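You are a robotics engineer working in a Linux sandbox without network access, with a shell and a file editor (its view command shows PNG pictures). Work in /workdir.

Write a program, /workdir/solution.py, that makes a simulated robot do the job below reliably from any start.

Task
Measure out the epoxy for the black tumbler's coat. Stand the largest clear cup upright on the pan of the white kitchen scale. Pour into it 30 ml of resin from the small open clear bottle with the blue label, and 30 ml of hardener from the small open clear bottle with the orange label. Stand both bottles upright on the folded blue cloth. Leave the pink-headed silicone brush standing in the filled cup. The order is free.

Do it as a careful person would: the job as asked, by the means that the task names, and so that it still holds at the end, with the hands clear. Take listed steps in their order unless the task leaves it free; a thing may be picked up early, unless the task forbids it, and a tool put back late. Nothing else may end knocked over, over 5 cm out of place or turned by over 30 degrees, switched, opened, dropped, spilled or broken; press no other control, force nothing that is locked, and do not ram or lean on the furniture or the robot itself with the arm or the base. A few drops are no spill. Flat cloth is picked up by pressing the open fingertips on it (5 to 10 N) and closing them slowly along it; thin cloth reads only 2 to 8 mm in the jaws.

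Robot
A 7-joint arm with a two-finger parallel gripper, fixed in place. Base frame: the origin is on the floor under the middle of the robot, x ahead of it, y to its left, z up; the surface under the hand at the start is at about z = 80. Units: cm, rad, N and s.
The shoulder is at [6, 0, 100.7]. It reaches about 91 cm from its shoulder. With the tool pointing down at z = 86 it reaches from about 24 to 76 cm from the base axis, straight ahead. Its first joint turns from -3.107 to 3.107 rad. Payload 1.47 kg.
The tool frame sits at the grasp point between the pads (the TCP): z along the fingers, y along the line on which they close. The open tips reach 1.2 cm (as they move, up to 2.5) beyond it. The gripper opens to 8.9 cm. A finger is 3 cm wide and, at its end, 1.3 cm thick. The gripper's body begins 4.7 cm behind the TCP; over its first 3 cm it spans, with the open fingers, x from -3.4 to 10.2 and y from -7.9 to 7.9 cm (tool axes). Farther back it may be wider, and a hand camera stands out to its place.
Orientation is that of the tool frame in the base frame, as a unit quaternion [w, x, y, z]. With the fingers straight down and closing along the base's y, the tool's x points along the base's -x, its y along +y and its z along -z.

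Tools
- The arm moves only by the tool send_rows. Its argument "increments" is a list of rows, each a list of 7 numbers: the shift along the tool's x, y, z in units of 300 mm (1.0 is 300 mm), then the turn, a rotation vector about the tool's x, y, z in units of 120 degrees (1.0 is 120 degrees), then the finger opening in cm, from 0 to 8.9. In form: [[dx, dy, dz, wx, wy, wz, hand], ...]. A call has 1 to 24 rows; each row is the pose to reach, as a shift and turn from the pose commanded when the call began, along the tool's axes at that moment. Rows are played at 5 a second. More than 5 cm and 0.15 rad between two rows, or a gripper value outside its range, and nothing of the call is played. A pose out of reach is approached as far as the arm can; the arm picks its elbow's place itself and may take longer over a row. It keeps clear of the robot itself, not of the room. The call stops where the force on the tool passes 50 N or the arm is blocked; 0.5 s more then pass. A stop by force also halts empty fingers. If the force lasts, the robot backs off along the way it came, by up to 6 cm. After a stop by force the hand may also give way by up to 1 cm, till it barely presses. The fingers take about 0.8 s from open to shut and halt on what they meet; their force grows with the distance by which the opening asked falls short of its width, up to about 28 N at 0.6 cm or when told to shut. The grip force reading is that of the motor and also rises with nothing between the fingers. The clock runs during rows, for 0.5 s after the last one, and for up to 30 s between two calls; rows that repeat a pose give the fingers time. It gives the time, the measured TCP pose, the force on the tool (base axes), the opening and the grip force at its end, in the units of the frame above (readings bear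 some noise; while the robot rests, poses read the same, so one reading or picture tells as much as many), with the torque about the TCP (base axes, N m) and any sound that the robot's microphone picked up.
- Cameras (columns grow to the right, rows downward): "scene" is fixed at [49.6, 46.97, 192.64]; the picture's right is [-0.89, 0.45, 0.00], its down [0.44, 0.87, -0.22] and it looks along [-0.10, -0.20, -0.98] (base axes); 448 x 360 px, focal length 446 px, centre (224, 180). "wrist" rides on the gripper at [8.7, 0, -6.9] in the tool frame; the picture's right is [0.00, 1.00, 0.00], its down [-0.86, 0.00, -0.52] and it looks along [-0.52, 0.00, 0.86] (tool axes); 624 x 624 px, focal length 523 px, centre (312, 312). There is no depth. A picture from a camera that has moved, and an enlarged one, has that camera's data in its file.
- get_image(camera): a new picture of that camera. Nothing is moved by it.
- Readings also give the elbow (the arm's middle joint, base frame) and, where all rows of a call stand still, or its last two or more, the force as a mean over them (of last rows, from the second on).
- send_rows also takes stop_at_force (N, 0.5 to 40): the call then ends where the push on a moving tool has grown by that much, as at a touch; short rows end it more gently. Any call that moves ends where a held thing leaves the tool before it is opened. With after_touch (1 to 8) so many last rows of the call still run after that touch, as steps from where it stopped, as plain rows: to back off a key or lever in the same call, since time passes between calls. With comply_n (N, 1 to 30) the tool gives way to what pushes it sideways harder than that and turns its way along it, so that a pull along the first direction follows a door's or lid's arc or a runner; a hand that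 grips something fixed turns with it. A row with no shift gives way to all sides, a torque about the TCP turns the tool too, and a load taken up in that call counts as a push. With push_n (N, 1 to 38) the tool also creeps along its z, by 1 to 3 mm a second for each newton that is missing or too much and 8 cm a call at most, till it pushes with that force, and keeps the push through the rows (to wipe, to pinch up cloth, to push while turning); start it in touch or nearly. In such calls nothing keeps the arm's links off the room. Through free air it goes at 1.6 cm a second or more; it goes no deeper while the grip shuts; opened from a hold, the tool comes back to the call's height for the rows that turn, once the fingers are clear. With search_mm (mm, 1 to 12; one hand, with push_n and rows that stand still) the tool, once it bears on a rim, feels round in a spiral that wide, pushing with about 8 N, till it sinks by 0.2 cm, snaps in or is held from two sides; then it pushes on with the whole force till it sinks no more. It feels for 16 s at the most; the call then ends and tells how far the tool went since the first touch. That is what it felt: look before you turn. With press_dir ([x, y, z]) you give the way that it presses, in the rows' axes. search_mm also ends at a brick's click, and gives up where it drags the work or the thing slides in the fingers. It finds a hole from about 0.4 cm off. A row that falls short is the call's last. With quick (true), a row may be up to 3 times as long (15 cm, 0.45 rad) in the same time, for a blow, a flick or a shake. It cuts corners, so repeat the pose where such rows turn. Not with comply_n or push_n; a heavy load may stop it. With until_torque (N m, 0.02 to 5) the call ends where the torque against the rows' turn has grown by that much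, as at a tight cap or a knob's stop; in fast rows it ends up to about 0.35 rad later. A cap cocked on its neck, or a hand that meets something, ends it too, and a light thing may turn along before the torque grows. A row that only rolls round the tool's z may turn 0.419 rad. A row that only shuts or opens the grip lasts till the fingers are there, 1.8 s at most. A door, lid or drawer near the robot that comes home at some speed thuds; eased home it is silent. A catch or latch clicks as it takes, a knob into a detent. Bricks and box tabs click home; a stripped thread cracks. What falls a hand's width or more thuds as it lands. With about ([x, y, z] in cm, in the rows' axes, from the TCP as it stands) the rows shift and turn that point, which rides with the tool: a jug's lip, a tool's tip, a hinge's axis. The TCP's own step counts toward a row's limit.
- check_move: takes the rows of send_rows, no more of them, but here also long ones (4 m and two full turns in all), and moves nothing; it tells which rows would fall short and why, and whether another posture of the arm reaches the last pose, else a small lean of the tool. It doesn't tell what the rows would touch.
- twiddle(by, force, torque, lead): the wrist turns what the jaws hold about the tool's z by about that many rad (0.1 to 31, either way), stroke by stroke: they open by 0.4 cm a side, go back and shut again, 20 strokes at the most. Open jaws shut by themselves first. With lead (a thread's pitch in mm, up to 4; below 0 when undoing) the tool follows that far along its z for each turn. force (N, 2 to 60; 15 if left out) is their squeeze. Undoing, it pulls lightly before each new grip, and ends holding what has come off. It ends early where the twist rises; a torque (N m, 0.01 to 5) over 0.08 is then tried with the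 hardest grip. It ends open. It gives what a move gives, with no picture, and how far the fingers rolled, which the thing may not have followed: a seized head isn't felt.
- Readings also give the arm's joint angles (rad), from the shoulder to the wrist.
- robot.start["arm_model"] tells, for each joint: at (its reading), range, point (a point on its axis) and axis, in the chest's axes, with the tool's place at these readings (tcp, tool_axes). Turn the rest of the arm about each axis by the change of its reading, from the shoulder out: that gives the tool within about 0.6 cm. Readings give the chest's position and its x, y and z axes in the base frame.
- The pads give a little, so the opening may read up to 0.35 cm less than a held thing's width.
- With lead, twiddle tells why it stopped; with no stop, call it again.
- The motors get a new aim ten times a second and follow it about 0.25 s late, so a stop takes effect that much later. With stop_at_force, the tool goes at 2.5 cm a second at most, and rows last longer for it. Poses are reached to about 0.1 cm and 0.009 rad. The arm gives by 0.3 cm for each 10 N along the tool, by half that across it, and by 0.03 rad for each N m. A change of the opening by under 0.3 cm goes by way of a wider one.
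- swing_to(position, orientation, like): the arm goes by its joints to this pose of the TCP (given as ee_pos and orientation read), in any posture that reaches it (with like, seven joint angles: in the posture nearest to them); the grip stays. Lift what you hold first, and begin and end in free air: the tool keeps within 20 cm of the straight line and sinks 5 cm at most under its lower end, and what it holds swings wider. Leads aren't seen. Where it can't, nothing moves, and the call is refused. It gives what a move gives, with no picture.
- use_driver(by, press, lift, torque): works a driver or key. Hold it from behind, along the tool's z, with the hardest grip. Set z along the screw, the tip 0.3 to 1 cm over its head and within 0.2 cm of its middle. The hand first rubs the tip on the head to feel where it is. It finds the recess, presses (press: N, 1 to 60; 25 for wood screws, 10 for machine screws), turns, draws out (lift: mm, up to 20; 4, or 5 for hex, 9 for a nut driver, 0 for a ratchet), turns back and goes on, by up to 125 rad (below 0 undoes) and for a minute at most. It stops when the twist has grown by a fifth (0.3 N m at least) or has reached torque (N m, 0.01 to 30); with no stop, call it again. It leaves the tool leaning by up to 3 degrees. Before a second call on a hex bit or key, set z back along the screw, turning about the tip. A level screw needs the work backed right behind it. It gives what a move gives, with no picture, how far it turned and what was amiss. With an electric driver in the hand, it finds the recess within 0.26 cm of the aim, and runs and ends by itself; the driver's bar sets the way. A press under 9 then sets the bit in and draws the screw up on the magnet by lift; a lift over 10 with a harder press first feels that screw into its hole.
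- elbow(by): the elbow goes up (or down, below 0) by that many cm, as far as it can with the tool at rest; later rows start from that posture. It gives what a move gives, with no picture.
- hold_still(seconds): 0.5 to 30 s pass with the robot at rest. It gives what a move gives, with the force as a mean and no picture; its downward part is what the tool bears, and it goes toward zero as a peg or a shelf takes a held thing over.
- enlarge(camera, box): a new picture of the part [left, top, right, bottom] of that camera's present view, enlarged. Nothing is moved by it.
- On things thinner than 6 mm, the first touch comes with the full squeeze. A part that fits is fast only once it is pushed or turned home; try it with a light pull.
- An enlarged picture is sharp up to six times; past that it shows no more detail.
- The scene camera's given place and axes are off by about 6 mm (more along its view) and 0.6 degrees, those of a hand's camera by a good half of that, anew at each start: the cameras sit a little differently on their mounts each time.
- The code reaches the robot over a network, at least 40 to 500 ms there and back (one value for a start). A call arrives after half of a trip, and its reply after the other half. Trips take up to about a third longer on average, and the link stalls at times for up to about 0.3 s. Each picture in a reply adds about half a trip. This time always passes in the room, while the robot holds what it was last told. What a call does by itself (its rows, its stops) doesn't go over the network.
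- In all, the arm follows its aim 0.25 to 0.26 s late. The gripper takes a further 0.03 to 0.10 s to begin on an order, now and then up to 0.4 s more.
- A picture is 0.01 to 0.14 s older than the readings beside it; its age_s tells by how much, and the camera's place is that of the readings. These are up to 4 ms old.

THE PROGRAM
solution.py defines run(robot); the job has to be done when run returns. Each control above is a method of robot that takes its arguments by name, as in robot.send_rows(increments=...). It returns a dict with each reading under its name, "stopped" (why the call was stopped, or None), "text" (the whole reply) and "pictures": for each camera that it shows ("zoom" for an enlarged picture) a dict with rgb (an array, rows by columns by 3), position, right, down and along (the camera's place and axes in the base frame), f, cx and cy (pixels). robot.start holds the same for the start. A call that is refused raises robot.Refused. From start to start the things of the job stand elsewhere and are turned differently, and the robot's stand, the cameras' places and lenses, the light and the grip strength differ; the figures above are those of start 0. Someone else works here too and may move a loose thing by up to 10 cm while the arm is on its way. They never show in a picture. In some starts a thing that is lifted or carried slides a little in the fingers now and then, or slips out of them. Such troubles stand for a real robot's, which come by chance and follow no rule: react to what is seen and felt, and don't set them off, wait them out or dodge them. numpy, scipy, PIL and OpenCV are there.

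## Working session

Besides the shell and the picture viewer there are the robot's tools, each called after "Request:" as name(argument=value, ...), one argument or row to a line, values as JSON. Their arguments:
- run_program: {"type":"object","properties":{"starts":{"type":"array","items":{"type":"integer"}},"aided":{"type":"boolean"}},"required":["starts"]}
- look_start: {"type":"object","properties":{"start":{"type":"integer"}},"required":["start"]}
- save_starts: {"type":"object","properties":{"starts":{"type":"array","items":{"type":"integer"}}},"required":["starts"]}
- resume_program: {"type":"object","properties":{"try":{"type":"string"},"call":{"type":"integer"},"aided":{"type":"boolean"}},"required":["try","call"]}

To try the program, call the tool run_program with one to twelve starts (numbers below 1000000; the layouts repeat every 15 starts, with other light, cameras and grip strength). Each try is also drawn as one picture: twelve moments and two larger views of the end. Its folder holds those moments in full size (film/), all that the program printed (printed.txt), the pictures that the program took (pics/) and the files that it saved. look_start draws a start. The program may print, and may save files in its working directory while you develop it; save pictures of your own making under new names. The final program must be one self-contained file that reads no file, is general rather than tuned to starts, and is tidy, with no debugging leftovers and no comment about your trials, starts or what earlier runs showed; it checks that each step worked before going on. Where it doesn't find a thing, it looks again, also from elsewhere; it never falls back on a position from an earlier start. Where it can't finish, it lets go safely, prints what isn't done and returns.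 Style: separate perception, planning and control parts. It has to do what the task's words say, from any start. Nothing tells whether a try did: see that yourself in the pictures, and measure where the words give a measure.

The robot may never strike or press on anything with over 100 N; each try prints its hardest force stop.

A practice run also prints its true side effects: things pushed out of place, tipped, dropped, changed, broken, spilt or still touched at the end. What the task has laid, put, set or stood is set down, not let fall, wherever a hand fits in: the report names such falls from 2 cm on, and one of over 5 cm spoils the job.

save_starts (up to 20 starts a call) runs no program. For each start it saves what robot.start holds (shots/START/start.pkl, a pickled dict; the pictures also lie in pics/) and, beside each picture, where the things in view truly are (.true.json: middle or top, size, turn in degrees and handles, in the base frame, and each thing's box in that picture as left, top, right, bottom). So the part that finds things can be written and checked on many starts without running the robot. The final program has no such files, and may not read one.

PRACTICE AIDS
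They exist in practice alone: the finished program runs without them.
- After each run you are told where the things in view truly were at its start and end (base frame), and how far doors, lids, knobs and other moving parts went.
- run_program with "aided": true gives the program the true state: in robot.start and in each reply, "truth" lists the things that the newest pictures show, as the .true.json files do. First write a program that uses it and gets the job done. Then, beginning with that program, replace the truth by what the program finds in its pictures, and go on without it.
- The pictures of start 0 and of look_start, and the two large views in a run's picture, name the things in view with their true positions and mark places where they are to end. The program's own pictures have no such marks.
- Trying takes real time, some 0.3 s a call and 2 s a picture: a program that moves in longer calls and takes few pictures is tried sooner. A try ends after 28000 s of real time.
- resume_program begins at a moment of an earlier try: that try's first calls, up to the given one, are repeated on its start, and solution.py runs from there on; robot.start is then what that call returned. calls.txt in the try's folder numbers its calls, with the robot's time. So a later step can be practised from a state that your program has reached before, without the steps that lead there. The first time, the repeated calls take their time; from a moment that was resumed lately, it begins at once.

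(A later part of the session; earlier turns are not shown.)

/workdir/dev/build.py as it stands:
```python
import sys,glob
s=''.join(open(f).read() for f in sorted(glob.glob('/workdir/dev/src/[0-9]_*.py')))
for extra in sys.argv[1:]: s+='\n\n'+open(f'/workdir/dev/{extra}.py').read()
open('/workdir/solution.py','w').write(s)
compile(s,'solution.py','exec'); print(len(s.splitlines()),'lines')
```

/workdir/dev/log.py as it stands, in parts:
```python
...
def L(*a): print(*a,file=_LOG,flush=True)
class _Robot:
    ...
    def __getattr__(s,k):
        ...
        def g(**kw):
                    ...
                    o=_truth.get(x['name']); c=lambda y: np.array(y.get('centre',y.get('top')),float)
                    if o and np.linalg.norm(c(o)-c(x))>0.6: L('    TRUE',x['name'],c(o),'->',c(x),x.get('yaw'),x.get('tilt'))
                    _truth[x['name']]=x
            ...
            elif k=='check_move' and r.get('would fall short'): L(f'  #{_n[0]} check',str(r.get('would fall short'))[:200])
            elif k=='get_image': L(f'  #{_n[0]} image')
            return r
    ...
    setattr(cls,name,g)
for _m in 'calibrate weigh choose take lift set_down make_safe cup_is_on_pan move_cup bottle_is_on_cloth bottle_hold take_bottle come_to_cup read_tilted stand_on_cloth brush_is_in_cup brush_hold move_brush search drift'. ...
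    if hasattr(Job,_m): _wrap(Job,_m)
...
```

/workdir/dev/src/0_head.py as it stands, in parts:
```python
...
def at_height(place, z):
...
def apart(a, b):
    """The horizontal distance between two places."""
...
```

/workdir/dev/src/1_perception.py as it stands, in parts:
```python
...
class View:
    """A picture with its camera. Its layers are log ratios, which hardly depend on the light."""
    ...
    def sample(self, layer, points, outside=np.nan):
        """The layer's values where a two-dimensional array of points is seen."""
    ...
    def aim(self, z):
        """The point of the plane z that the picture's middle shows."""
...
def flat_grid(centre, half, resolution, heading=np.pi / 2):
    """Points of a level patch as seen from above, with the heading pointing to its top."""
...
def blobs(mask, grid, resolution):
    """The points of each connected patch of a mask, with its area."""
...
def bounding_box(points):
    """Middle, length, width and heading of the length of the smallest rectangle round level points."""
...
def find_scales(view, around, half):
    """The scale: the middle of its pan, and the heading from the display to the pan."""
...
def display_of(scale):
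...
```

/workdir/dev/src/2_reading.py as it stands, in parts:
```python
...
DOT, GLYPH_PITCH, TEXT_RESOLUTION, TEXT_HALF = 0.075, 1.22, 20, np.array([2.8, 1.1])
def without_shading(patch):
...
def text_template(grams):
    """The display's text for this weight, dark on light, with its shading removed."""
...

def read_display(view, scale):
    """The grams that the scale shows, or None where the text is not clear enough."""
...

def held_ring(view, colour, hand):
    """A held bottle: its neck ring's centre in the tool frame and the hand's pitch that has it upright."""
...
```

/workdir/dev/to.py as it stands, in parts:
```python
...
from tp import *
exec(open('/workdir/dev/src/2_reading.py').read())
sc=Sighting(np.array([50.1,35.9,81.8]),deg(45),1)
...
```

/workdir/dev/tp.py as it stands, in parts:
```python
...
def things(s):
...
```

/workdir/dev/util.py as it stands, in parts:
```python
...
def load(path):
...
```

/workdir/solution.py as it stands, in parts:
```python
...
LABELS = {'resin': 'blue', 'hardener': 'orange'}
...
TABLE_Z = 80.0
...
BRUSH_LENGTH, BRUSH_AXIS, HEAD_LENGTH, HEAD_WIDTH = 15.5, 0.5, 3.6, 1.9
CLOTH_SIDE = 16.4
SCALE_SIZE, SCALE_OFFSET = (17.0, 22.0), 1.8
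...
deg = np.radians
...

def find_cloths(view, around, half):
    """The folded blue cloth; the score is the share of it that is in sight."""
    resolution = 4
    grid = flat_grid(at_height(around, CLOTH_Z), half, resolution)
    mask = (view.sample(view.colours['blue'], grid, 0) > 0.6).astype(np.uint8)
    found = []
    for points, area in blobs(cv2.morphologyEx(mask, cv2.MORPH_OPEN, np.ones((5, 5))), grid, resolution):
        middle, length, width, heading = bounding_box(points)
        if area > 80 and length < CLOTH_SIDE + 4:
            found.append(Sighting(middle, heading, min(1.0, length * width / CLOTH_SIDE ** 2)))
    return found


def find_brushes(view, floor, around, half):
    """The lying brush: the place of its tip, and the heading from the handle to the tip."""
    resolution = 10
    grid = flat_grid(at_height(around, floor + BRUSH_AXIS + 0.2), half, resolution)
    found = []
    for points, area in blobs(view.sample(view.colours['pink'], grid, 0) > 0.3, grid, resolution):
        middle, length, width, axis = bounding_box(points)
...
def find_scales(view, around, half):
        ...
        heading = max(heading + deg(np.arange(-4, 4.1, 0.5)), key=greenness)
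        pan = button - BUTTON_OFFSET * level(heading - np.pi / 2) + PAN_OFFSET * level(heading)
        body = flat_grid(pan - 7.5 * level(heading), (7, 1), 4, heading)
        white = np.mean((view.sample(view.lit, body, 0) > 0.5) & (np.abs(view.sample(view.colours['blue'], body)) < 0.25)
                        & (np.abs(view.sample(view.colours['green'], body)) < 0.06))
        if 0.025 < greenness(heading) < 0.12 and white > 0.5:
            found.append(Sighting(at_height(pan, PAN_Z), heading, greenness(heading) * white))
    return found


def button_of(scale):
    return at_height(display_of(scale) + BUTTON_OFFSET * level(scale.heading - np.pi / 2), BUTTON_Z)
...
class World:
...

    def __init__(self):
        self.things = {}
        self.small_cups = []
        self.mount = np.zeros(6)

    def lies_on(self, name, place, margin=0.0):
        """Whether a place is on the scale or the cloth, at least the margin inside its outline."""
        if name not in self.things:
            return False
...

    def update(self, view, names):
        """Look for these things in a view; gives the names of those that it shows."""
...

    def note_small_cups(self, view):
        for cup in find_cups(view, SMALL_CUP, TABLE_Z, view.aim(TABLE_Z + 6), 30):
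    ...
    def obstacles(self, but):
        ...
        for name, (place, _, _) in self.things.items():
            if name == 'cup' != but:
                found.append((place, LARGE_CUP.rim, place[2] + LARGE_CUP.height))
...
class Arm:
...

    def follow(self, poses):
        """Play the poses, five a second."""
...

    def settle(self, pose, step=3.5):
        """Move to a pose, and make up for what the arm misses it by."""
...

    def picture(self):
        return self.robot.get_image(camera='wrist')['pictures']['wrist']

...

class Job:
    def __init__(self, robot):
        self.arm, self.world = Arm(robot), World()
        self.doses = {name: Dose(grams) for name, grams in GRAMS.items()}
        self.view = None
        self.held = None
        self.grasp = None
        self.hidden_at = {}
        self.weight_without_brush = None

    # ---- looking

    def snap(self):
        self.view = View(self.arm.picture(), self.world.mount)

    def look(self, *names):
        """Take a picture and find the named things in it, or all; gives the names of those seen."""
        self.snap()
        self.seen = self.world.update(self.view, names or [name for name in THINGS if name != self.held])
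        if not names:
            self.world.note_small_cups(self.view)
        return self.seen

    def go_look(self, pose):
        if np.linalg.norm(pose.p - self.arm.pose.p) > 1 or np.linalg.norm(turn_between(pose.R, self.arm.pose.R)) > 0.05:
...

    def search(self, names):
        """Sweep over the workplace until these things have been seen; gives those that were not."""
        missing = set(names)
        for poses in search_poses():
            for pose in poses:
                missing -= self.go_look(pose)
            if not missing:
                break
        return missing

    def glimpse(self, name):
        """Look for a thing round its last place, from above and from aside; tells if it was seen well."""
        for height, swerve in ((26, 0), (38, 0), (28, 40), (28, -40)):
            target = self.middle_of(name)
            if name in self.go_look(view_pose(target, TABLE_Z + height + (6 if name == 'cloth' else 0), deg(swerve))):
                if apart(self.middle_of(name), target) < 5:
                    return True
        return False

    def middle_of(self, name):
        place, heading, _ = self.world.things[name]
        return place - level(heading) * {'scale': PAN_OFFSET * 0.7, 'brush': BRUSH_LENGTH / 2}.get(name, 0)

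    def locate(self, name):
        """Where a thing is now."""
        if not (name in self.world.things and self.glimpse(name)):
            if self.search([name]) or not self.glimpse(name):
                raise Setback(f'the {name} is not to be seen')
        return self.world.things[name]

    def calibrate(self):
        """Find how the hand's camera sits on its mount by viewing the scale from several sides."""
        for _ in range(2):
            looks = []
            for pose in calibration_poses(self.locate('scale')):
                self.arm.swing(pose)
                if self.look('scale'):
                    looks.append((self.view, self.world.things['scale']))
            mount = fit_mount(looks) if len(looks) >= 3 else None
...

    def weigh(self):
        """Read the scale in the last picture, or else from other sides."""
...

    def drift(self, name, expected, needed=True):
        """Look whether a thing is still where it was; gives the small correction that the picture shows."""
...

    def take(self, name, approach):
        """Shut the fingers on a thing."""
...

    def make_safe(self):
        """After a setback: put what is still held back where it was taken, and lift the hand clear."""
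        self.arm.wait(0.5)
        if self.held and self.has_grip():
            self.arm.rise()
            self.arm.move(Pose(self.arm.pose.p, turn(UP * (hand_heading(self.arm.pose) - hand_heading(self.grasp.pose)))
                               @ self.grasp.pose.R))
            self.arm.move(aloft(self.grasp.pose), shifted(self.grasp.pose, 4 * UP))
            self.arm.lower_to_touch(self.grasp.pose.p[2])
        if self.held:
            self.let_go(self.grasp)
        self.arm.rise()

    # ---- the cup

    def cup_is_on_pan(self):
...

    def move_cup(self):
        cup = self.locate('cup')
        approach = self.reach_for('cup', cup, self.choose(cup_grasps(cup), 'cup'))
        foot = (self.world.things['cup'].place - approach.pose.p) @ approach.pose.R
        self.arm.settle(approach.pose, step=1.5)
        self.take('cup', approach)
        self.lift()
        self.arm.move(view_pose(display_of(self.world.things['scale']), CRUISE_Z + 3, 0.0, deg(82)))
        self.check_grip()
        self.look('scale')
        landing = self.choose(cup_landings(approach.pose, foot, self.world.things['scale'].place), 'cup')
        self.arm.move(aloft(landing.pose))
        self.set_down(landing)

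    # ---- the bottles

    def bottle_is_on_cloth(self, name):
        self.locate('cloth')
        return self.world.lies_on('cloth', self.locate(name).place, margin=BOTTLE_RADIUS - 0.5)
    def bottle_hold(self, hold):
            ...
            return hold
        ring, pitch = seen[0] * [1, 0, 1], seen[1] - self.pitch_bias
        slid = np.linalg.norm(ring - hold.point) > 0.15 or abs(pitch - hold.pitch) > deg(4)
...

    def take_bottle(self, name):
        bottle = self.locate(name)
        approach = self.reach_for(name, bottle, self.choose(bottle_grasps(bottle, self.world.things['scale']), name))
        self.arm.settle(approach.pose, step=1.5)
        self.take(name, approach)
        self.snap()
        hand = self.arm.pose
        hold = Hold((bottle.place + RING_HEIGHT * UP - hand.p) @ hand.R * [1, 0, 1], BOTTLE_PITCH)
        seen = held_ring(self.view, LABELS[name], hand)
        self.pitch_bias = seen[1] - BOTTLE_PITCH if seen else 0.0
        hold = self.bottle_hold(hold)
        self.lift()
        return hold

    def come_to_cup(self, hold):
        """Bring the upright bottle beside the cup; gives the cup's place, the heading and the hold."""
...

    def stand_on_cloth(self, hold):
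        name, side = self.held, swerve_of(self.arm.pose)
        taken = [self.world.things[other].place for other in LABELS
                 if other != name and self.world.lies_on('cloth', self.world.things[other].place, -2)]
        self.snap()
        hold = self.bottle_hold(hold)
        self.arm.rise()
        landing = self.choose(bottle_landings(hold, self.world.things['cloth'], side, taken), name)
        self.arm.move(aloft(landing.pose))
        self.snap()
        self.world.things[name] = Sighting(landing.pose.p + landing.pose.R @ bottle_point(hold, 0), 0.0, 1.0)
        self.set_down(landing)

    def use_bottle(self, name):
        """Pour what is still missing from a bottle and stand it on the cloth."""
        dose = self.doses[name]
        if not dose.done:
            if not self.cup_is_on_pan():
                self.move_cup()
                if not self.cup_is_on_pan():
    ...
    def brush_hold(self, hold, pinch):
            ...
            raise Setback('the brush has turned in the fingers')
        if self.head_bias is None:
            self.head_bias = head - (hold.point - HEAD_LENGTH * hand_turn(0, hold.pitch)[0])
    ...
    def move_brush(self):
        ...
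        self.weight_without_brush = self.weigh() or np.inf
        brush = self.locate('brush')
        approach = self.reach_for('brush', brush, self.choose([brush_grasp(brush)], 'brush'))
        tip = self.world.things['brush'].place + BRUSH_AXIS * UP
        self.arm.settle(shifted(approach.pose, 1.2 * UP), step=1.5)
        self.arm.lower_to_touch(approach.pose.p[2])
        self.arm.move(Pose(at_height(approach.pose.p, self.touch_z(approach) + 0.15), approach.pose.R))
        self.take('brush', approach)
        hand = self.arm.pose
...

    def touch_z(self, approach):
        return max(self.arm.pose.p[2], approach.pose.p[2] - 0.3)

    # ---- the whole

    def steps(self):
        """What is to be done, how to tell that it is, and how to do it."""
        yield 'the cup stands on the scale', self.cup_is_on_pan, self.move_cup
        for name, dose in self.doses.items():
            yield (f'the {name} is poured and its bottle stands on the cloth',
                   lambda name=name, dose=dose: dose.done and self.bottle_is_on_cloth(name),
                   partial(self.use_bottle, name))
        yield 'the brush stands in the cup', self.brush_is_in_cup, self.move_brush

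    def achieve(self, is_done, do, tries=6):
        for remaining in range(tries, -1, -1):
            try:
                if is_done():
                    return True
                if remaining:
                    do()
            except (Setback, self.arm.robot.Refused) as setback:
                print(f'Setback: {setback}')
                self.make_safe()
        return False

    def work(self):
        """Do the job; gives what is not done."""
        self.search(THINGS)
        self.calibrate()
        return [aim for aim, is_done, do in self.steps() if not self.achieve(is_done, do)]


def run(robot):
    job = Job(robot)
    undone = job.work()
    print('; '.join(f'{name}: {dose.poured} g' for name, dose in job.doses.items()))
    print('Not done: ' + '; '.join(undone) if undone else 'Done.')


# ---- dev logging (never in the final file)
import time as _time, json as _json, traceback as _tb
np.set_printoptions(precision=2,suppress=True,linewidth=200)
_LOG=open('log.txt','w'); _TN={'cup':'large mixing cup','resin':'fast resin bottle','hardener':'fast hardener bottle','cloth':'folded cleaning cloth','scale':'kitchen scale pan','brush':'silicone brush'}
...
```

```bash
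cd /workdir; python3 - <<'E'
import re
p='dev/src/2_reading.py'; s=open(p).read()
old=s[s.index('def read_display(view, scale):'):s.index('def held_ring(')]
new='''def display_text(view, scale):
    """The weight whose text is most like the display's, that likeness, and its lead over similar texts."""
    grid = flat_grid(display_of(scale), TEXT_HALF + 0.8, TEXT_RESOLUTION, scale.heading)
    patch = without_shading(cv2.GaussianBlur(view.sample(view.grey, grid, 0), (0, 0), 0.6))
    limit = np.percentile(np.abs(patch), 96)
    patch = np.clip(patch, -limit, limit)
    matches = [cv2.minMaxLoc(cv2.matchTemplate(patch, text_template(grams), cv2.TM_CCOEFF_NORMED))[1::2]
               for grams in range(200)]
    best, *rivals = sorted(range(200), key=lambda grams: -matches[grams][0])[:12]
    likeness, (column, row) = matches[best]
    template = text_template(best)
    text = patch[row:row + template.shape[0], column:column + template.shape[1]]
    gain = max(np.sum(text * template) / np.sum(template ** 2), 1e-6)
    differences = [template - text_template(rival) for rival in rivals]
    lead = min(1 + 2 * np.sum((text / gain - template) * each) / np.sum(each ** 2) for each in differences)
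    return best, likeness, lead


def read_display(view, scale):
    """The grams that the scale shows, or None where the text is not clear enough."""
    grams, likeness, lead = display_text(view, scale)
    return grams if likeness > 0.75 and lead > 0.35 else None


'''
s=s.replace(old,new); open(p,'w').write(s)
E
cat > dev/ts.py <<'E'
import sys; sys.path.insert(0,'/workdir/dev')
from tp import *
exec(open('/workdir/dev/src/2_reading.py').read())
from multiprocessing import Pool
def one(s):
    T=things(s); c=T.get('kitchen scale pan'); o=[]; cl=[]
    for f in sorted(glob.glob(f'runs/012_start{s}/pics/*_wrist.png'))[:70]:
        v=View(load(f))
        for x in find_scales(v,v.aim(86),35):
            o.append('%s%.2f'%('F' if c and apart(x.place,c['top'])>3 else '',display_text(v,x)[1]))
    return s,' '.join(sorted(o))
if __name__=='__main__':
    for r in Pool(4).map(one,(16,17,18,19,20,22,23,24)): print(*r)
E
nproc; time python3 dev/ts.py
```

```text
2
16 0.82 0.83 0.83 0.83 0.86 0.90 0.90 0.90 0.90 0.90 0.90 0.90 0.91 0.92 0.93 0.93 0.93 F0.15
17 0.73 0.83 0.84 0.91 0.91 0.91 0.91 0.91 0.92 0.92 0.92 0.92 0.92 0.93 0.93 0.94 0.95 0.95 F0.18 F0.20 F0.26
18 0.88 0.90 0.90 0.91 0.91 0.91 0.91 0.91 0.92 0.92 0.93 0.93 0.94 0.94 0.94 0.94 0.94 0.94 F0.13
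19 0.90 0.90 0.90 0.91 0.91 0.91 0.91 0.91 0.92 0.92 0.92 0.92 0.93 0.93 0.93 0.94 F0.16 F0.25
20 0.90 0.91 0.92 0.92 0.92 0.92 0.92 0.92 0.92 0.92 0.92 0.92 0.92 0.92 0.92 0.93 0.93 0.94 F0.14
22 0.91 0.91 0.91 0.92 0.92 0.92 0.92 0.92 0.92 0.92 0.92 0.93 0.93 0.93 0.93 0.93 0.93 0.93 0.93 0.93 0.94 0.94 F0.25
23 0.86 0.89 0.89 0.91 0.91 0.91 0.91 0.91 0.92 0.92 0.92 0.92 0.93 0.93 0.93 0.93 0.93 0.94 0.95 F0.18
24 0.83 0.91 0.91 0.91 0.92 0.92 0.92 0.92 0.92 0.92 0.93 0.93 0.93 0.93 0.93 0.94 0.94 F0.15
real	1m36.258s
user	2m53.175s
sys	0m1.422s
```

```bash
cd /workdir; for s in 18 20; do grep -n -B14 -A3 "TRUE silicone" runs/012_start$s/log.txt | grep -v -E "TRUE (ink|mixing|big)" | head -22 | cut -c1-130; echo; done
```

```text
365-    saw brush [69.46 11.68 80.  ] s=0.29 err=0.12  2.1s
366-> choose brush
367-< choose (array([61.31,  3.39, 82.87]), 42, 0.0)
368-  #134 send_ n=6 t=271.5 p=[61.32, 3.14, 104.99] o=3.42 F=[0.7, -0.4, -0.2] q=[ 0.18 -0.01 -0.27  1.97  0.56  0.88 -1.17]  
369-> drift brush
370-  #135 image
371-    saw brush [69.49 11.67 80.  ] s=0.29 err=0.10 (of ('brush',)) 0.2s
372-< drift [ 0.03 -0.02  0.  ]
373-  #136 send_ n=5 t=274.6 p=[61.15, 3.29, 88.88] o=3.42 F=[0.7, -0.6, 0.3] q=[ 0.17  0.2  -0.2   2.17  0.89  0.56 -1.54]  
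374-  #137 send_ n=1 t=275.8 p=[61.31, 3.41, 88.89] o=3.42 F=[-0.1, -0.2, 0.0] q=[ 0.17  0.2  -0.2   2.16  0.9   0.57 -1.54]  
375-> drift brush
376-  #138 image
377-    saw brush [69.49 11.68 80.  ] s=0.28 err=0.09 (of ('brush',)) 0.2s
378-< drift [0.   0.01 0.  ]
379:    TRUE silicone brush [64.1  6.2 80.5] -> [71.1  7.  80.6] -47.0 90
380-  #139 send_ n=4 t=278.7 p=[61.46, 3.43, 83.98] o=3.42 F=[0.2, -0.3, -0.2] q=[ 0.14  0.31 -0.15  2.15  1.06  0.5  -1.7 ]  
381-  #140 send_ n=1 t=279.9 p=[61.31, 3.44, 84.06] o=3.42 F=[-0.3, -0.1, 0.7] q=[ 0.14  0.3  -0.16  2.15  1.04  0.51 -1.68]  
382-  #141 send_ n=11 t=282.8 p=[61.38, 3.43, 82.89] o=3.42 F=[-0.7, 0.2, 0.4] q=[ 0.13  0.33 -0.14  2.15  1.07  0.5  -1.71] stopp
--
432-> drift brush
433-  #165 image
434-    saw brush [76.6  12.25 80.  ] s=0.30 err=0.17 (of ('brush',)) 0.2s

482-< choose (array([57.96, -7.25, 82.87]), 54, 0.0)
485-  #139 send_ n=8 t=222.1 p=[58.01, -7.29, 105.0] o=3.44 F=[-0.2, 0.0, 0.1] q=[-0.54 -0.05  0.21  1.98  0.6   1.02 -1.4 ]  
486-> drift brush
489-  #140 image
490-    saw brush [66.1   1.07 80.  ] s=0.28 err=0.02 (of ('brush',)) 0.3s
491-< drift [ 0.07 -0.05  0.  ]
495-  #141 send_ n=5 t=224.4 p=[58.0, -7.17, 89.12] o=3.44 F=[0.5, 0.2, -0.3] q=[-0.5   0.15  0.23  2.2   0.78  0.67 -1.67]  
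496:    TRUE silicone brush [60.6 -4.4 80.6] -> [66.1 -3.6 80.6] -46.0 90
--
591-  #162 send_ n=1 t=256.4 p=[63.37, -6.37, 82.99] o=3.44 F=[0.3, -0.1, -0.4] q=[-0.1   0.41 -0.13  2.01  0.99  0.64 -1.8 ]  
592-> take brush
596-  #163 send_ n=2 t=257.9 p=[63.38, -6.38, 82.98] o=1.1 F=[-0.4, 0.4, 0.7] q=[-0.1   0.41 -0.13  2.01  0.99  0.64 -1.8 ]  
600-  #164 image
601-> brush_hold
602-< brush_hold Hold(point=array([8.52, 0.  , 8.31]), pitch=1.0122909661567112)
603-> lift
604:    TRUE silicone brush [66.1 -3.6 80.5] -> [66.1 -3.6 82.5] -45.0 90
608-  #165 send_ n=2 t=259.4 p=[63.26, -6.38, 84.95] o=1.1 F=[0.1, 0.2, -0.2] q=[-0.09  0.37 -0.14  2.02  0.95  0.66 -1.75]  
609:    TRUE silicone brush [66.1 -3.6 82.5] -> [ 66.2  -3.5 102.8] -45.0 90
613-  #166 send_ n=9 t=261.8 p=[63.39, -6.26, 105.18] o=1.1 F=[0.0, 0.1, -0.7] q=[-0.07  0.11 -0.21  1.8   0.61  1.02 -1.33]  
614:    TRUE silicone brush [ 66.2  -3.5 102.8] -> [ 41.8  26.8 102.5] -38.0 89
617-  #167 send_ n=11 t=265.5 p=[39.45, 23.69, 104.96] o=1.1 F=[0.9, -0.2, 0.1] q=[ 0.21 -0.63  0.28  2.53  0.57  0.78 -0.77]  
```

```bash
cd /workdir; python3 - <<'E'
import sys; sys.path.insert(0,'dev')
from tp import *
fs=sorted(glob.glob('shots/*/pics/*scene.png'))+sorted(glob.glob('runs/012*/pics/000_scene.png'))
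import re
for f in fs:
    s=int(re.findall(r'(?:shots/|start)(\d+)',f)[0]); v=View(load(f)); c=np.array(things(s)['folded cleaning cloth']['centre'])
    g=flat_grid(at_height(c,82),20,4); m=(v.sample(v.colours['blue'],g,0)>0.6).astype(np.uint8)
    print(s,[(np.round(bounding_box(p)[0][:2]-c[:2],1).tolist(),np.round(bounding_box(p)[1:3],1).tolist(),round(a)) for p,a in blobs(cv2.morphologyEx(m,cv2.MORPH_OPEN,np.ones((5,5))),g,4)],end=' ;; ')
E
ls runs/012_start22/film | head -20
```

```text
0 [([0.6, -0.2], [16.4, 15.4], 236)] ;; 1 [([0.7, -0.5], [16.0, 15.3], 233)] ;; 10 [([0.5, 0.4], [15.8, 15.0], 224)] ;; 11 [([1.2, -1.5], [16.1, 15.3], 234)] ;; 12 [([-1.2, -0.5], [16.3, 15.7], 204)] ;; 13 [([0.3, -0.1], [16.1, 15.2], 232)] ;; 14 [([1.3, -0.4], [16.5, 15.8], 243)] ;; 2 [([0.7, 1.4], [16.2, 15.2], 232)] ;; 3 [([0.0, 1.0], [16.6, 15.6], 246)] ;; 4 [([0.1, -1.5], [16.2, 15.5], 237)] ;; 5 [([0.3, -1.2], [15.9, 15.0], 227)] ;; 6 [([1.0, 0.8], [16.0, 15.1], 226)] ;; 7 [([1.8, -0.2], [15.9, 15.7], 236)] ;; 8 [([0.4, 0.4], [15.7, 15.5], 230)] ;; 9 [([0.0, 0.3], [16.4, 15.7], 242)] ;; 16 [([0.4, 0.8], [16.0, 15.2], 229)] ;; 17 [([0.9, -1.1], [16.0, 15.1], 230)] ;; 18 [([-0.8, 1.2], [16.3, 15.4], 238)] ;; 19 [([1.5, -0.9], [15.8, 15.0], 224)] ;; 20 [([-0.2, -0.3], [16.0, 15.0], 227)] ;; 22 [([0.4, -0.1], [16.1, 15.6], 237)] ;; 23 [([1.0, -1.0], [16.1, 15.4], 236)] ;; 24 [([1.5, 1.4], [16.4, 15.6], 242)] ;; 00_0s.png
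01_49s.png
02_86s.png
03_140s.png
04_199s.png
05_281s.png
06_401s.png
07_560s.png
08_733s.png
09_912s.png
10_1073s.png
11_1244s.png
```

```bash
cd /workdir; python3 - <<'E'
def sub(p,old,new,cnt=1):
    s=open(p).read(); assert s.count(old)>=1,(p,old); open(p,'w').write(s.replace(old,new,cnt))
def between(p,a,b,new):
    s=open(p).read(); i=s.index(a); j=s.index(b,i) if b else len(s); open(p,'w').write(s[:i]+new+s[j:])
H,P,R,PL,C,J=[f'dev/src/{n}.py' for n in '0_head 1_perception 2_reading 3_planning 4_control 5_job'.split()]
sub(H,'CLOTH_SIDE = 16.4','CLOTH_SIDE = 15.5')
between(P,'def find_cloths','def find_brushes','''def find_cloths(view, around, half):
    """The folded blue cloth; the score is the share of its width that is in sight."""
    resolution = 4
    grid = flat_grid(at_height(around, CLOTH_Z), half, resolution)
    mask = (view.sample(view.colours['blue'], grid, 0) > 0.6).astype(np.uint8)
    found = []
    for points, area in blobs(cv2.morphologyEx(mask, cv2.MORPH_OPEN, np.ones((5, 5))), grid, resolution):
        middle, length, width, heading = bounding_box(points)
        if area > 70 and length < CLOTH_SIDE + 5:
            found.append(Sighting(middle, heading, min(1.0, width / CLOTH_SIDE)))
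    return found


def could_be_part(part, cloth):
    """Whether a piece of cloth that is in sight fits the cloth's known place."""
    return apart(part.place, cloth.place) < 1.8 + 0.7 * CLOTH_SIDE * (1 - part.score)


''')
between(P,'        pan = button - BUTTON_OFFSET','def button_of','''        pan = button - BUTTON_OFFSET * level(heading - np.pi / 2) + PAN_OFFSET * level(heading)
        scale = Sighting(at_height(pan, PAN_Z), heading, 0.0)
        likeness = display_text(view, scale)[1] if 0.02 < greenness(heading) < 0.15 else 0.0
        if likeness > 0.55:
            found.append(scale._replace(score=likeness))
    return found


''')
between(R,'    def __init__(self):\n        self.things','    def lies_on','''    def __init__(self):
        self.things = {}
        self.lost = set()
        self.small_cups = []
        self.mount = np.zeros(6)
        self.scene_mount = np.zeros(6)

''')
between(R,'    def update(self','    def note_small_cups','''    def believes(self, name, sighting):
        """A sighting far from a thing's last place counts only if it is the better one or the thing is lost."""
        known = self.things.get(name)
        return (known is None or name in self.lost or apart(sighting.place, known.place) < 15
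                or sighting.score > known.score)

    def update(self, view, names):
        """Look for these things in a view; gives the names of those that it shows whole."""
        seen = set()
        for name in names:
            believed = [one for one in self.sightings(view, name) if self.believes(name, one)]
            best = max(believed, key=lambda one: one.score, default=None)
            if best is None:
                continue
            whole = name != 'cloth' or best.score > 0.92
            if whole:
                seen.add(name)
            if whole or name not in self.things or not could_be_part(best, self.things[name]):
                self.things[name] = best
        self.lost -= seen
        return seen

    def align_scene(self, view):
        """Shift the fixed camera so that it shows the cloth where the hand's camera does."""
        cloth = self.things['cloth']
        for seen in find_cloths(view, cloth.place, 22):
            if seen.score > 0.92 and apart(seen.place, cloth.place) < 3.5:
                self.scene_mount[:3] = view.axes @ (cloth.place - seen.place)

''')
sub(R,"if name == 'cup' != but:","if name == 'cup' and name != but:")
between(C,'    def follow(self','    def settle','''    def follow(self, waypoints, step=4.5):
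        """Go through the waypoints along straight lines, by five steps a second."""
        poses = [pose for start, end in zip([self.pose, *waypoints], waypoints) for pose in line(start, end, step)]
        for first in range(0, len(poses), MAX_ROWS):
            part = poses[first:first + MAX_ROWS]
            self.reply = self.robot.send_rows(increments=self.rows(part))
            if self.reply['stopped']:
                raise Setback(self.reply['stopped'])
            if np.linalg.norm(self.pose.p - part[-1].p) > 1.5:
                raise Setback('the arm fell short of its aim')

    def move(self, *waypoints, step=3.5):
        self.follow(waypoints, step)

''')
sub(C,"""    def picture(self):
        return self.robot.get_image(camera='wrist')['pictures']['wrist']""","""    def picture(self, camera='wrist'):
        return self.robot.get_image(camera=camera)['pictures'][camera]""")

between(J,'class Job:','    def go_look','''class Job:
    def __init__(self, robot):
        self.arm, self.world = Arm(robot), World()
        self.doses = {name: Dose(grams) for name, grams in GRAMS.items()}
        self.view, self.seen = None, set()
        self.held, self.grasp, self.bias = None, None, None
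        self.doubted = {}
        self.prepared = False
        self.weight_without_brush = None

    # ---- looking

    def snap(self):
        self.view = View(self.arm.picture(), self.world.mount)

    def look(self, *names):
        """Take a picture and find the named things in it, or all; gives the names of those seen."""
        self.snap()
        self.seen = self.world.update(self.view, names or [name for name in THINGS if name != self.held])
        if not names:
            self.world.note_small_cups(self.view)
        return self.seen

''')
between(J,'    def search(self','    def glimpse','''    def search(self, names):
        """Sweep over the workplace until these things have been seen."""
        self.world.lost = set(names)
        for poses in search_poses():
            for pose in poses:
                self.go_look(pose)
            if not self.world.lost:
                break

''')
between(J,'    def glimpse','    def middle_of','''    def glimpse(self, name):
        """Look for a thing round its last place, from above and from aside; tells if it was seen well."""
        if name not in self.world.things:
            return False
        for height, swerve in ((26, 0), (38, 0), (28, 40), (28, -40)):
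            target = self.middle_of(name)
            if name in self.go_look(view_pose(target, TABLE_Z + height + (6 if name == 'cloth' else 0), deg(swerve))):
                if apart(self.middle_of(name), target) < 5:
                    return True
        return False

''')
between(J,'    def locate','    def calibrate','''    def locate(self, name):
        """Where a thing is now."""
        if not self.glimpse(name):
            self.search([name])
            if not self.glimpse(name):
                raise Setback(f'the {name} is not to be seen')
        return self.world.things[name]

    def doubt(self, name, place):
        """Break off to look for a thing afresh, unless that was done before and showed it in this very place."""
        if apart(self.doubted.get(name, SHOULDER), place) > 1:
            self.doubted[name] = place
            raise Setback(f'the {name} is not where it was')

''')
sub(J,'    def weigh(self):','''    def prepare(self):
        self.search(THINGS)
        self.calibrate()
        self.locate('cloth')
        self.world.align_scene(View(self.arm.robot.start['pictures']['scene']))
        self.prepared = True

    def weigh(self):''')
between(J,'    def drift(self','    def take(self','''    def drift(self, name, expected):
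        """Look whether a thing is still where it was; gives the small correction that the picture shows."""
        if not self.look(name):
            self.doubt(name, expected.place)
        now = self.world.things[name]
        turned = abs(np.sin(now.heading - expected.heading)) if name == 'brush' else 0
        if apart(now.place, expected.place) > 1.5 or turned > 0.1:
            raise Setback(f'the {name} has been moved')
        return now.place - expected.place

    def reach_for(self, name, approaches):
        """Bring the open fingers to just before a thing, checking on the way that it stays put."""
        sighting = self.locate(name)
        approach = self.choose(approaches(sighting), name)
        self.grasp, self.arm.order = approach, approach.opening
        waiting = shifted(approach.pose, approach.back)
        self.arm.move(aloft(waiting))
        correction = self.drift(name, sighting)
        for pose, step in ((waiting, 3.5), (shifted(approach.pose, 0.6 * approach.back), 1.5)):
            self.arm.settle(shifted(pose, correction), step)
            correction = self.drift(name, sighting)
        return approach._replace(pose=shifted(approach.pose, correction))

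''')
between(J,'    def make_safe','    # ---- the cup','''    def make_safe(self):
        """Put what is still held back where it was taken, and lift the hand clear."""
        if self.held:
            self.arm.wait(0.5)
            if self.has_grip():
                self.arm.rise()
                as_taken = turn(UP * (hand_heading(self.arm.pose) - hand_heading(self.grasp.pose))) @ self.grasp.pose.R
                self.arm.move(Pose(self.arm.pose.p, as_taken), aloft(self.grasp.pose), shifted(self.grasp.pose, 4 * UP))
                self.arm.lower_to_touch(self.grasp.pose.p[2])
            self.let_go(self.grasp)
        elif self.grasp and np.linalg.norm(self.arm.pose.p - self.grasp.pose.p) < 0.9 * np.linalg.norm(self.grasp.back):
            self.arm.move(shifted(self.grasp.pose, self.grasp.back), step=2.0)
        self.arm.rise()

''')
between(J,'    def move_cup','    # ---- the bottles','''    def move_cup(self):
        approach = self.reach_for('cup', cup_grasps)
        foot = (self.world.things['cup'].place - approach.pose.p) @ approach.pose.R
        self.arm.settle(approach.pose, step=1.5)
        self.take('cup', approach)
        self.lift()
        scale = self.world.things['scale']
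        self.arm.move(view_pose(display_of(scale), CRUISE_Z + 3, 0.0, deg(82)))
        self.check_grip()
        if not self.look('scale'):
            self.doubt('scale', scale.place)
        pan = self.world.things['scale'].place
        landing = self.choose(cup_landings(approach.pose, foot, pan), 'cup')
        self.arm.move(aloft(landing.pose))
        self.world.things['cup'] = Sighting(pan, 0.0, 0.0)
        self.set_down(landing)

''')
sub(J,"seen[1] - self.pitch_bias","seen[1] - self.bias")
between(J,'    def take_bottle','    def come_to_cup','''    def take_bottle(self, name):
        approach = self.reach_for(name, partial(bottle_grasps, scale=self.world.things['scale']))
        self.arm.settle(approach.pose, step=1.5)
        self.take(name, approach)
        self.snap()
        hand = self.arm.pose
        hold = Hold((self.world.things[name].place + RING_HEIGHT * UP - hand.p) @ hand.R * [1, 0, 1], BOTTLE_PITCH)
        seen = held_ring(self.view, LABELS[name], hand)
        self.bias = seen[1] - BOTTLE_PITCH if seen else 0.0
        hold = self.bottle_hold(hold)
        self.lift()
        return hold

''')
between(J,'    def stand_on_cloth','    def use_bottle','''    def stand_on_cloth(self, hold):
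        name, side, cloth = self.held, swerve_of(self.arm.pose), self.world.things['cloth']
        taken = [other.place for key, other in self.world.things.items()
                 if key in LABELS and key != name and self.world.lies_on('cloth', other.place, -2)]
        self.snap()
        hold = self.bottle_hold(hold)
        self.arm.rise()
        landing = self.choose(bottle_landings(hold, cloth, side, taken), name)
        self.arm.move(aloft(landing.pose))
        overview = View(self.arm.picture('scene'), self.world.scene_mount)
        if not all(could_be_part(part, cloth) for part in find_cloths(overview, cloth.place, 22)):
            self.doubt('cloth', cloth.place)
        self.world.things[name] = Sighting(landing.pose.p + landing.pose.R @ bottle_point(hold, 0), 0.0, 0.0)
        self.set_down(landing)

''')
sub(J,"""        dose = self.doses[name]
        if not dose.done:
            if not self.cup""","""        dose = self.doses[name]
        self.locate('cloth')
        if not dose.done:
            if not self.cup""")
s=open(J).read().replace('self.head_bias','self.bias'); open(J,'w').write(s)
sub(J,"""        brush = self.locate('brush')
        approach = self.reach_for('brush', brush, self.choose([brush_grasp(brush)], 'brush'))
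""","""        approach = self.reach_for('brush', lambda brush: [brush_grasp(brush)])
""")
sub(J,"""        self.arm.move(Pose(at_height(approach.pose.p, self.touch_z(approach) + 0.15), approach.pose.R))
""","""        touched = max(self.arm.pose.p[2], approach.pose.p[2] - 0.3)
        self.arm.move(Pose(at_height(approach.pose.p, touched + 0.15), approach.pose.R))
""")
between(J,'    def touch_z',None,'''    # ---- the whole

    def steps(self):
        """What is to be done, how to tell that it is, and how to do it."""
        yield 'find the things', lambda: self.prepared, self.prepare
        yield 'stand the cup on the scale', self.cup_is_on_pan, self.move_cup
        for name, dose in self.doses.items():
            yield (f'pour the {name} and stand its bottle on the cloth',
                   lambda name=name, dose=dose: dose.done and self.bottle_is_on_cloth(name),
                   partial(self.use_bottle, name))
        yield 'stand the brush in the cup', self.brush_is_in_cup, self.move_brush

    def achieve(self, is_done, do=None, tries=6):
        """Repeat a step until it is seen to be done; tells if it is."""
        for remaining in range(tries, -1, -1):
            try:
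                self.make_safe()
                if is_done():
                    return True
                if remaining and do:
                    do()
            except (Setback, ValueError, self.arm.robot.Refused) as setback:
                print(f'Setback: {setback}')
        return False

    def work(self):
        """Do the job and look it over; gives what is not done. Without the first two steps, no other makes sense."""
        steps = list(self.steps())
        for number, (_, is_done, do) in enumerate(steps):
            if not self.achieve(is_done, do) and number < 2:
                return [aim for aim, _, _ in steps[number:]]
        return [aim for aim, is_done, _ in steps if not self.achieve(is_done, tries=0)]


def run(robot):
    job = Job(robot)
    undone = job.work()
    print('Poured: ' + ', '.join(f'{dose.poured} g of {name}' for name, dose in job.doses.items()))
    print('Not done: ' + '; '.join(undone) if undone else 'Done.')
''')
sub('dev/log.py',"if o and np.linalg.norm(c(o)-c(x))>0.6:","if o and x['name'] in (*_TN.values(),'kitchen scale') and np.linalg.norm(c(o)-c(x))>0.6:")
sub('dev/log.py',"elif k=='get_image': L(f'  #{_n[0]} image')","elif k=='get_image': L(f'  #{_n[0]} image',kw['camera'])")
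sub('dev/log.py',"search drift'","search drift doubt'")
E
python3 dev/build.py log; python3 -m pyflakes solution.py 2>/dev/null | head; python3 - <<'E'
import pickle; d=pickle.load(open('/workdir/shots/0/start.pkl','rb')); print(d['pictures'].keys())
E
```

```text
1365 lines
dict_keys(['scene', 'wrist'])
```

Request:
run_program(
  starts=[30,31,36,40],
  aided=true,
)

```text
start 30: the program ran to its end; ended at 720 s after 305 calls; force stops 0; side effects: none; picture: runs/013_start30/film.png
truly, at the start (base frame, cm): large mixing cup middle [67.7, 19.2, 84.5], turned -126.0 degrees; kitchen scale pan top [50.0, 35.9, 81.8], turned -45.0 degrees; fast resin bottle middle [27.8, 40.7, 86.9], turned -146.0 degrees; folded cleaning cloth middle [21.0, 57.5, 81.0], turned -122.0 degrees; fast hardener bottle middle [64.3, 29.4, 86.9], turned -47.0 degrees; silicone brush middle [67.7, 2.7, 80.5], turned -45.0 degrees; big cup top [67.7, 19.2, 80.4], turned -126.0 degrees; kitchen scale tare button middle [46.6, 24.7, 81.9], slid to -0.0 (shut 0.0, open 0.2)
truly, at the end (base frame, cm): large mixing cup middle [50.4, 35.9, 86.3], turned -106.0 degrees; kitchen scale pan top [50.0, 35.9, 81.8], turned -45.0 degrees; fast resin bottle middle [18.6, 58.6, 88.9], turned -130.0 degrees; folded cleaning cloth middle [21.0, 57.5, 81.0], turned -122.0 degrees; fast hardener bottle middle [22.1, 52.8, 88.9], turned -1.0 degrees; silicone brush middle [49.3, 34.2, 89.0], turned -43.0 degrees; big cup top [50.4, 35.9, 82.2], turned -106.0 degrees; kitchen scale middle [48.8, 34.7, 80.9], turned -45.0 degrees; kitchen scale tare button middle [46.6, 24.7, 81.9], slid to -0.0 (shut 0.0, open 0.2); mixing cup middle [45.6, 62.6, 83.3], turned -48.0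 degrees; turner switch middle [63.3, 63.9, 94.1], turned to -12.0 degrees (shut -12.0, open 12.0); drive socket middle [66.9, 60.4, 89.6], turned to 0.0 degrees (shut 0.0, open 360.0); cup turner middle [71.8, 55.4, 86.9], turned -45.0 degrees; turner arm middle [78.1, 49.2, 89.6], turned 135.0 degrees; mixing cup middle [40.3, 69.3, 83.3], turned -63.0 degrees
truly, parts that move: kitchen scale tare button slides from 0 (shut) to 2 (open) mm: -0 at the start, -0 to -0 on the way, -0 at the end; turner switch turns from -12 (shut) to 12 (open) degrees: -12 at the start, -12 to -12 on the way, -12 at the end; drive socket turns from 0 (shut) to 360 (open) degrees: 0 at the start, 0 to 0 on the way, 0 at the end
Setback: the cloth is not to be seen
Setback: the cloth is not to be seen
Setback: the cloth is not to be seen
Poured: 30 g of resin, 30 g of hardener
Not done: pour the resin and stand its bottle on the cloth; pour the hardener and stand its bottle on the cloth

start 31: the program ran to its end; ended at 428 s after 211 calls; force stops 0; side effects: none; picture: runs/013_start31/film.png
truly, at the start (base frame, cm): large mixing cup middle [70.4, 16.4, 84.5], turned -97.0 degrees; kitchen scale pan top [46.5, 32.4, 81.8], turned -45.0 degrees; fast resin bottle middle [28.5, 35.9, 86.9], turned -128.0 degrees; folded cleaning cloth middle [18.0, 56.1, 81.0], turned -158.0 degrees; fast hardener bottle middle [56.5, 12.3, 86.9], turned -133.0 degrees; silicone brush middle [64.1, -0.8, 80.5], turned -45.0 degrees; big cup top [70.4, 16.4, 80.4], turned -97.0 degrees; kitchen scale tare button middle [43.1, 21.2, 81.9], slid to -0.0 (shut 0.0, open 0.2)
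truly, at the end (base frame, cm): large mixing cup middle [46.5, 32.5, 86.3], turned -70.0 degrees; kitchen scale pan top [46.5, 32.4, 81.8], turned -45.0 degrees; fast resin bottle middle [14.4, 56.5, 88.9], turned -104.0 degrees; folded cleaning cloth middle [18.0, 56.1, 81.0], turned -158.0 degrees; fast hardener bottle middle [22.6, 54.1, 88.9], turned -53.0 degrees; silicone brush middle [45.2, 30.8, 89.0], turned -46.0 degrees; big cup top [46.5, 32.5, 82.2], turned -70.0 degrees; kitchen scale middle [45.2, 31.1, 80.9], turned -45.0 degrees; kitchen scale tare button middle [43.1, 21.2, 81.9], slid to -0.0 (shut 0.0, open 0.2); mixing cup middle [42.0, 59.1, 83.3], turned -48.0 degrees; turner switch middle [59.8, 60.4, 94.1], turned to -12.0 degrees (shut -12.0, open 12.0); drive socket middle [63.4, 56.8, 89.6], turned to 0.0 degrees (shut 0.0, open 360.0); cup turner middle [68.3, 51.9, 86.9], turned -45.0 degrees; turner arm middle [74.6, 45.6, 89.6], turned 135.0 degrees; mixing cup middle [36.7, 65.8, 83.3], turned -63.0 degrees
truly, parts that move: kitchen scale tare button slides from 0 (shut) to 2 (open) mm: -0 at the start, -0 to -0 on the way, -0 at the end; turner switch turns from -12 (shut) to 12 (open) degrees: -12 at the start, -12 to -12 on the way, -12 at the end; drive socket turns from 0 (shut) to 360 (open) degrees: 0 at the start, 0 to 0 on the way, 0 at the end
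Poured: 30 g of resin, 30 g of hardener
Done.

start 36: the program ran to its end; ended at 405 s after 231 calls; force stops 0; side effects: none; picture: runs/013_start36/film.png
truly, at the start (base frame, cm): large mixing cup middle [60.3, 16.1, 84.5], turned -69.0 degrees; kitchen scale pan top [43.0, 28.9, 81.8], turned -45.0 degrees; fast resin bottle middle [22.0, 35.5, 86.9], turned 171.0 degrees; folded cleaning cloth middle [11.2, 50.0, 81.0], turned -42.0 degrees; fast hardener bottle middle [72.1, 7.2, 86.9], turned -75.0 degrees; silicone brush middle [60.6, -4.4, 80.5], turned -45.0 degrees; big cup top [60.3, 16.1, 80.4], turned -69.0 degrees
truly, at the end (base frame, cm): large mixing cup middle [43.1, 29.2, 86.3], turned -43.0 degrees; kitchen scale pan top [43.0, 28.9, 81.8], turned -45.0 degrees; fast resin bottle middle [11.8, 54.5, 88.9], turned -170.0 degrees; folded cleaning cloth middle [11.2, 50.0, 81.0], turned -42.0 degrees; fast hardener bottle middle [14.1, 47.5, 88.9], turned -21.0 degrees; silicone brush middle [41.9, 27.6, 89.0], turned -44.0 degrees; big cup top [43.1, 29.2, 82.2], turned -43.0 degrees; kitchen scale middle [41.7, 27.6, 80.9], turned -45.0 degrees; kitchen scale tare button middle [39.5, 17.6, 81.9], slid to -0.0 (shut 0.0, open 0.2); mixing cup middle [38.5, 55.5, 83.3], turned -48.0 degrees; drive socket middle [59.9, 53.3, 89.6], turned to 0.0 degrees (shut 0.0, open 360.0); cup turner middle [64.7, 48.3, 86.9], turned -45.0 degrees; turner arm middle [71.0, 42.1, 89.6], turned 135.0 degrees; mixing cup middle [33.2, 62.2, 83.3], turned -63.0 degrees
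truly, parts that move: drive socket turns from 0 (shut) to 360 (open) degrees: 0 at the start, 0 to 0 on the way, 0 at the end; kitchen scale tare button slides from 0 (shut) to 2 (open) mm: -0 at the start, -0 to -0 on the way, -0 at the end; turner switch turns from -12 (shut) to 12 (open) degrees: -12 at the start, -12 to -12 on the way, -12 at the end
Poured: 30 g of resin, 30 g of hardener
Done.

start 40: the program ran to its end; ended at 461 s after 283 calls; force stops 0; side effects: none; picture: runs/013_start40/film.png
truly, at the start (base frame, cm): large mixing cup middle [64.3, 22.5, 84.5], turned 78.0 degrees; kitchen scale pan top [43.0, 35.9, 81.8], turned -45.0 degrees; fast resin bottle middle [34.0, 47.9, 86.9], turned -18.0 degrees; folded cleaning cloth middle [17.5, 56.2, 81.0], turned 145.0 degrees; fast hardener bottle middle [53.6, 11.5, 86.9], turned 131.0 degrees; silicone brush middle [60.6, 2.7, 80.5], turned -45.0 degrees; big cup top [64.3, 22.5, 80.4], turned 78.0 degrees; kitchen scale middle [41.7, 34.6, 80.9], turned -45.0 degrees; kitchen scale tare button middle [39.5, 24.7, 81.9], slid to -0.0 (shut 0.0, open 0.2)
truly, at the end (base frame, cm): large mixing cup middle [42.9, 35.9, 86.3], turned 121.0 degrees; kitchen scale pan top [43.0, 35.9, 81.8], turned -45.0 degrees; fast resin bottle middle [13.0, 55.4, 88.9], turned 9.0 degrees; folded cleaning cloth middle [17.5, 56.2, 81.0], turned 145.0 degrees; fast hardener bottle middle [18.6, 51.5, 88.9], turned -149.0 degrees; silicone brush middle [41.8, 34.0, 89.1], turned -39.0 degrees; big cup top [42.9, 35.9, 82.2], turned 121.0 degrees; kitchen scale tare button middle [39.5, 24.7, 81.9], slid to -0.0 (shut 0.0, open 0.2); kitchen scale middle [41.7, 34.6, 80.9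], turned -45.0 degrees; mixing cup middle [38.5, 62.6, 83.3], turned -49.0 degrees; cup turner middle [64.8, 55.4, 86.9], turned -45.0 degrees; turner arm middle [71.1, 49.1, 89.6], turned 135.0 degrees; mixing cup middle [33.2, 69.3, 83.3], turned -63.0 degrees
truly, parts that move: kitchen scale tare button slides from 0 (shut) to 2 (open) mm: -0 at the start, -0 to -0 on the way, -0 at the end; drive socket turns from 0 (shut) to 360 (open) degrees: 0 at the start, 0 to 0 on the way, 0 at the end; turner switch turns from -12 (shut) to 12 (open) degrees: -12 at the start, -12 to -12 on the way, -12 at the end
Setback: stopped in row 7: the held thing left the tool; the commanded pose is now the measured one
Setback: the scale cannot be read
Poured: 30 g of resin, 53 g of hardener
Done.
```

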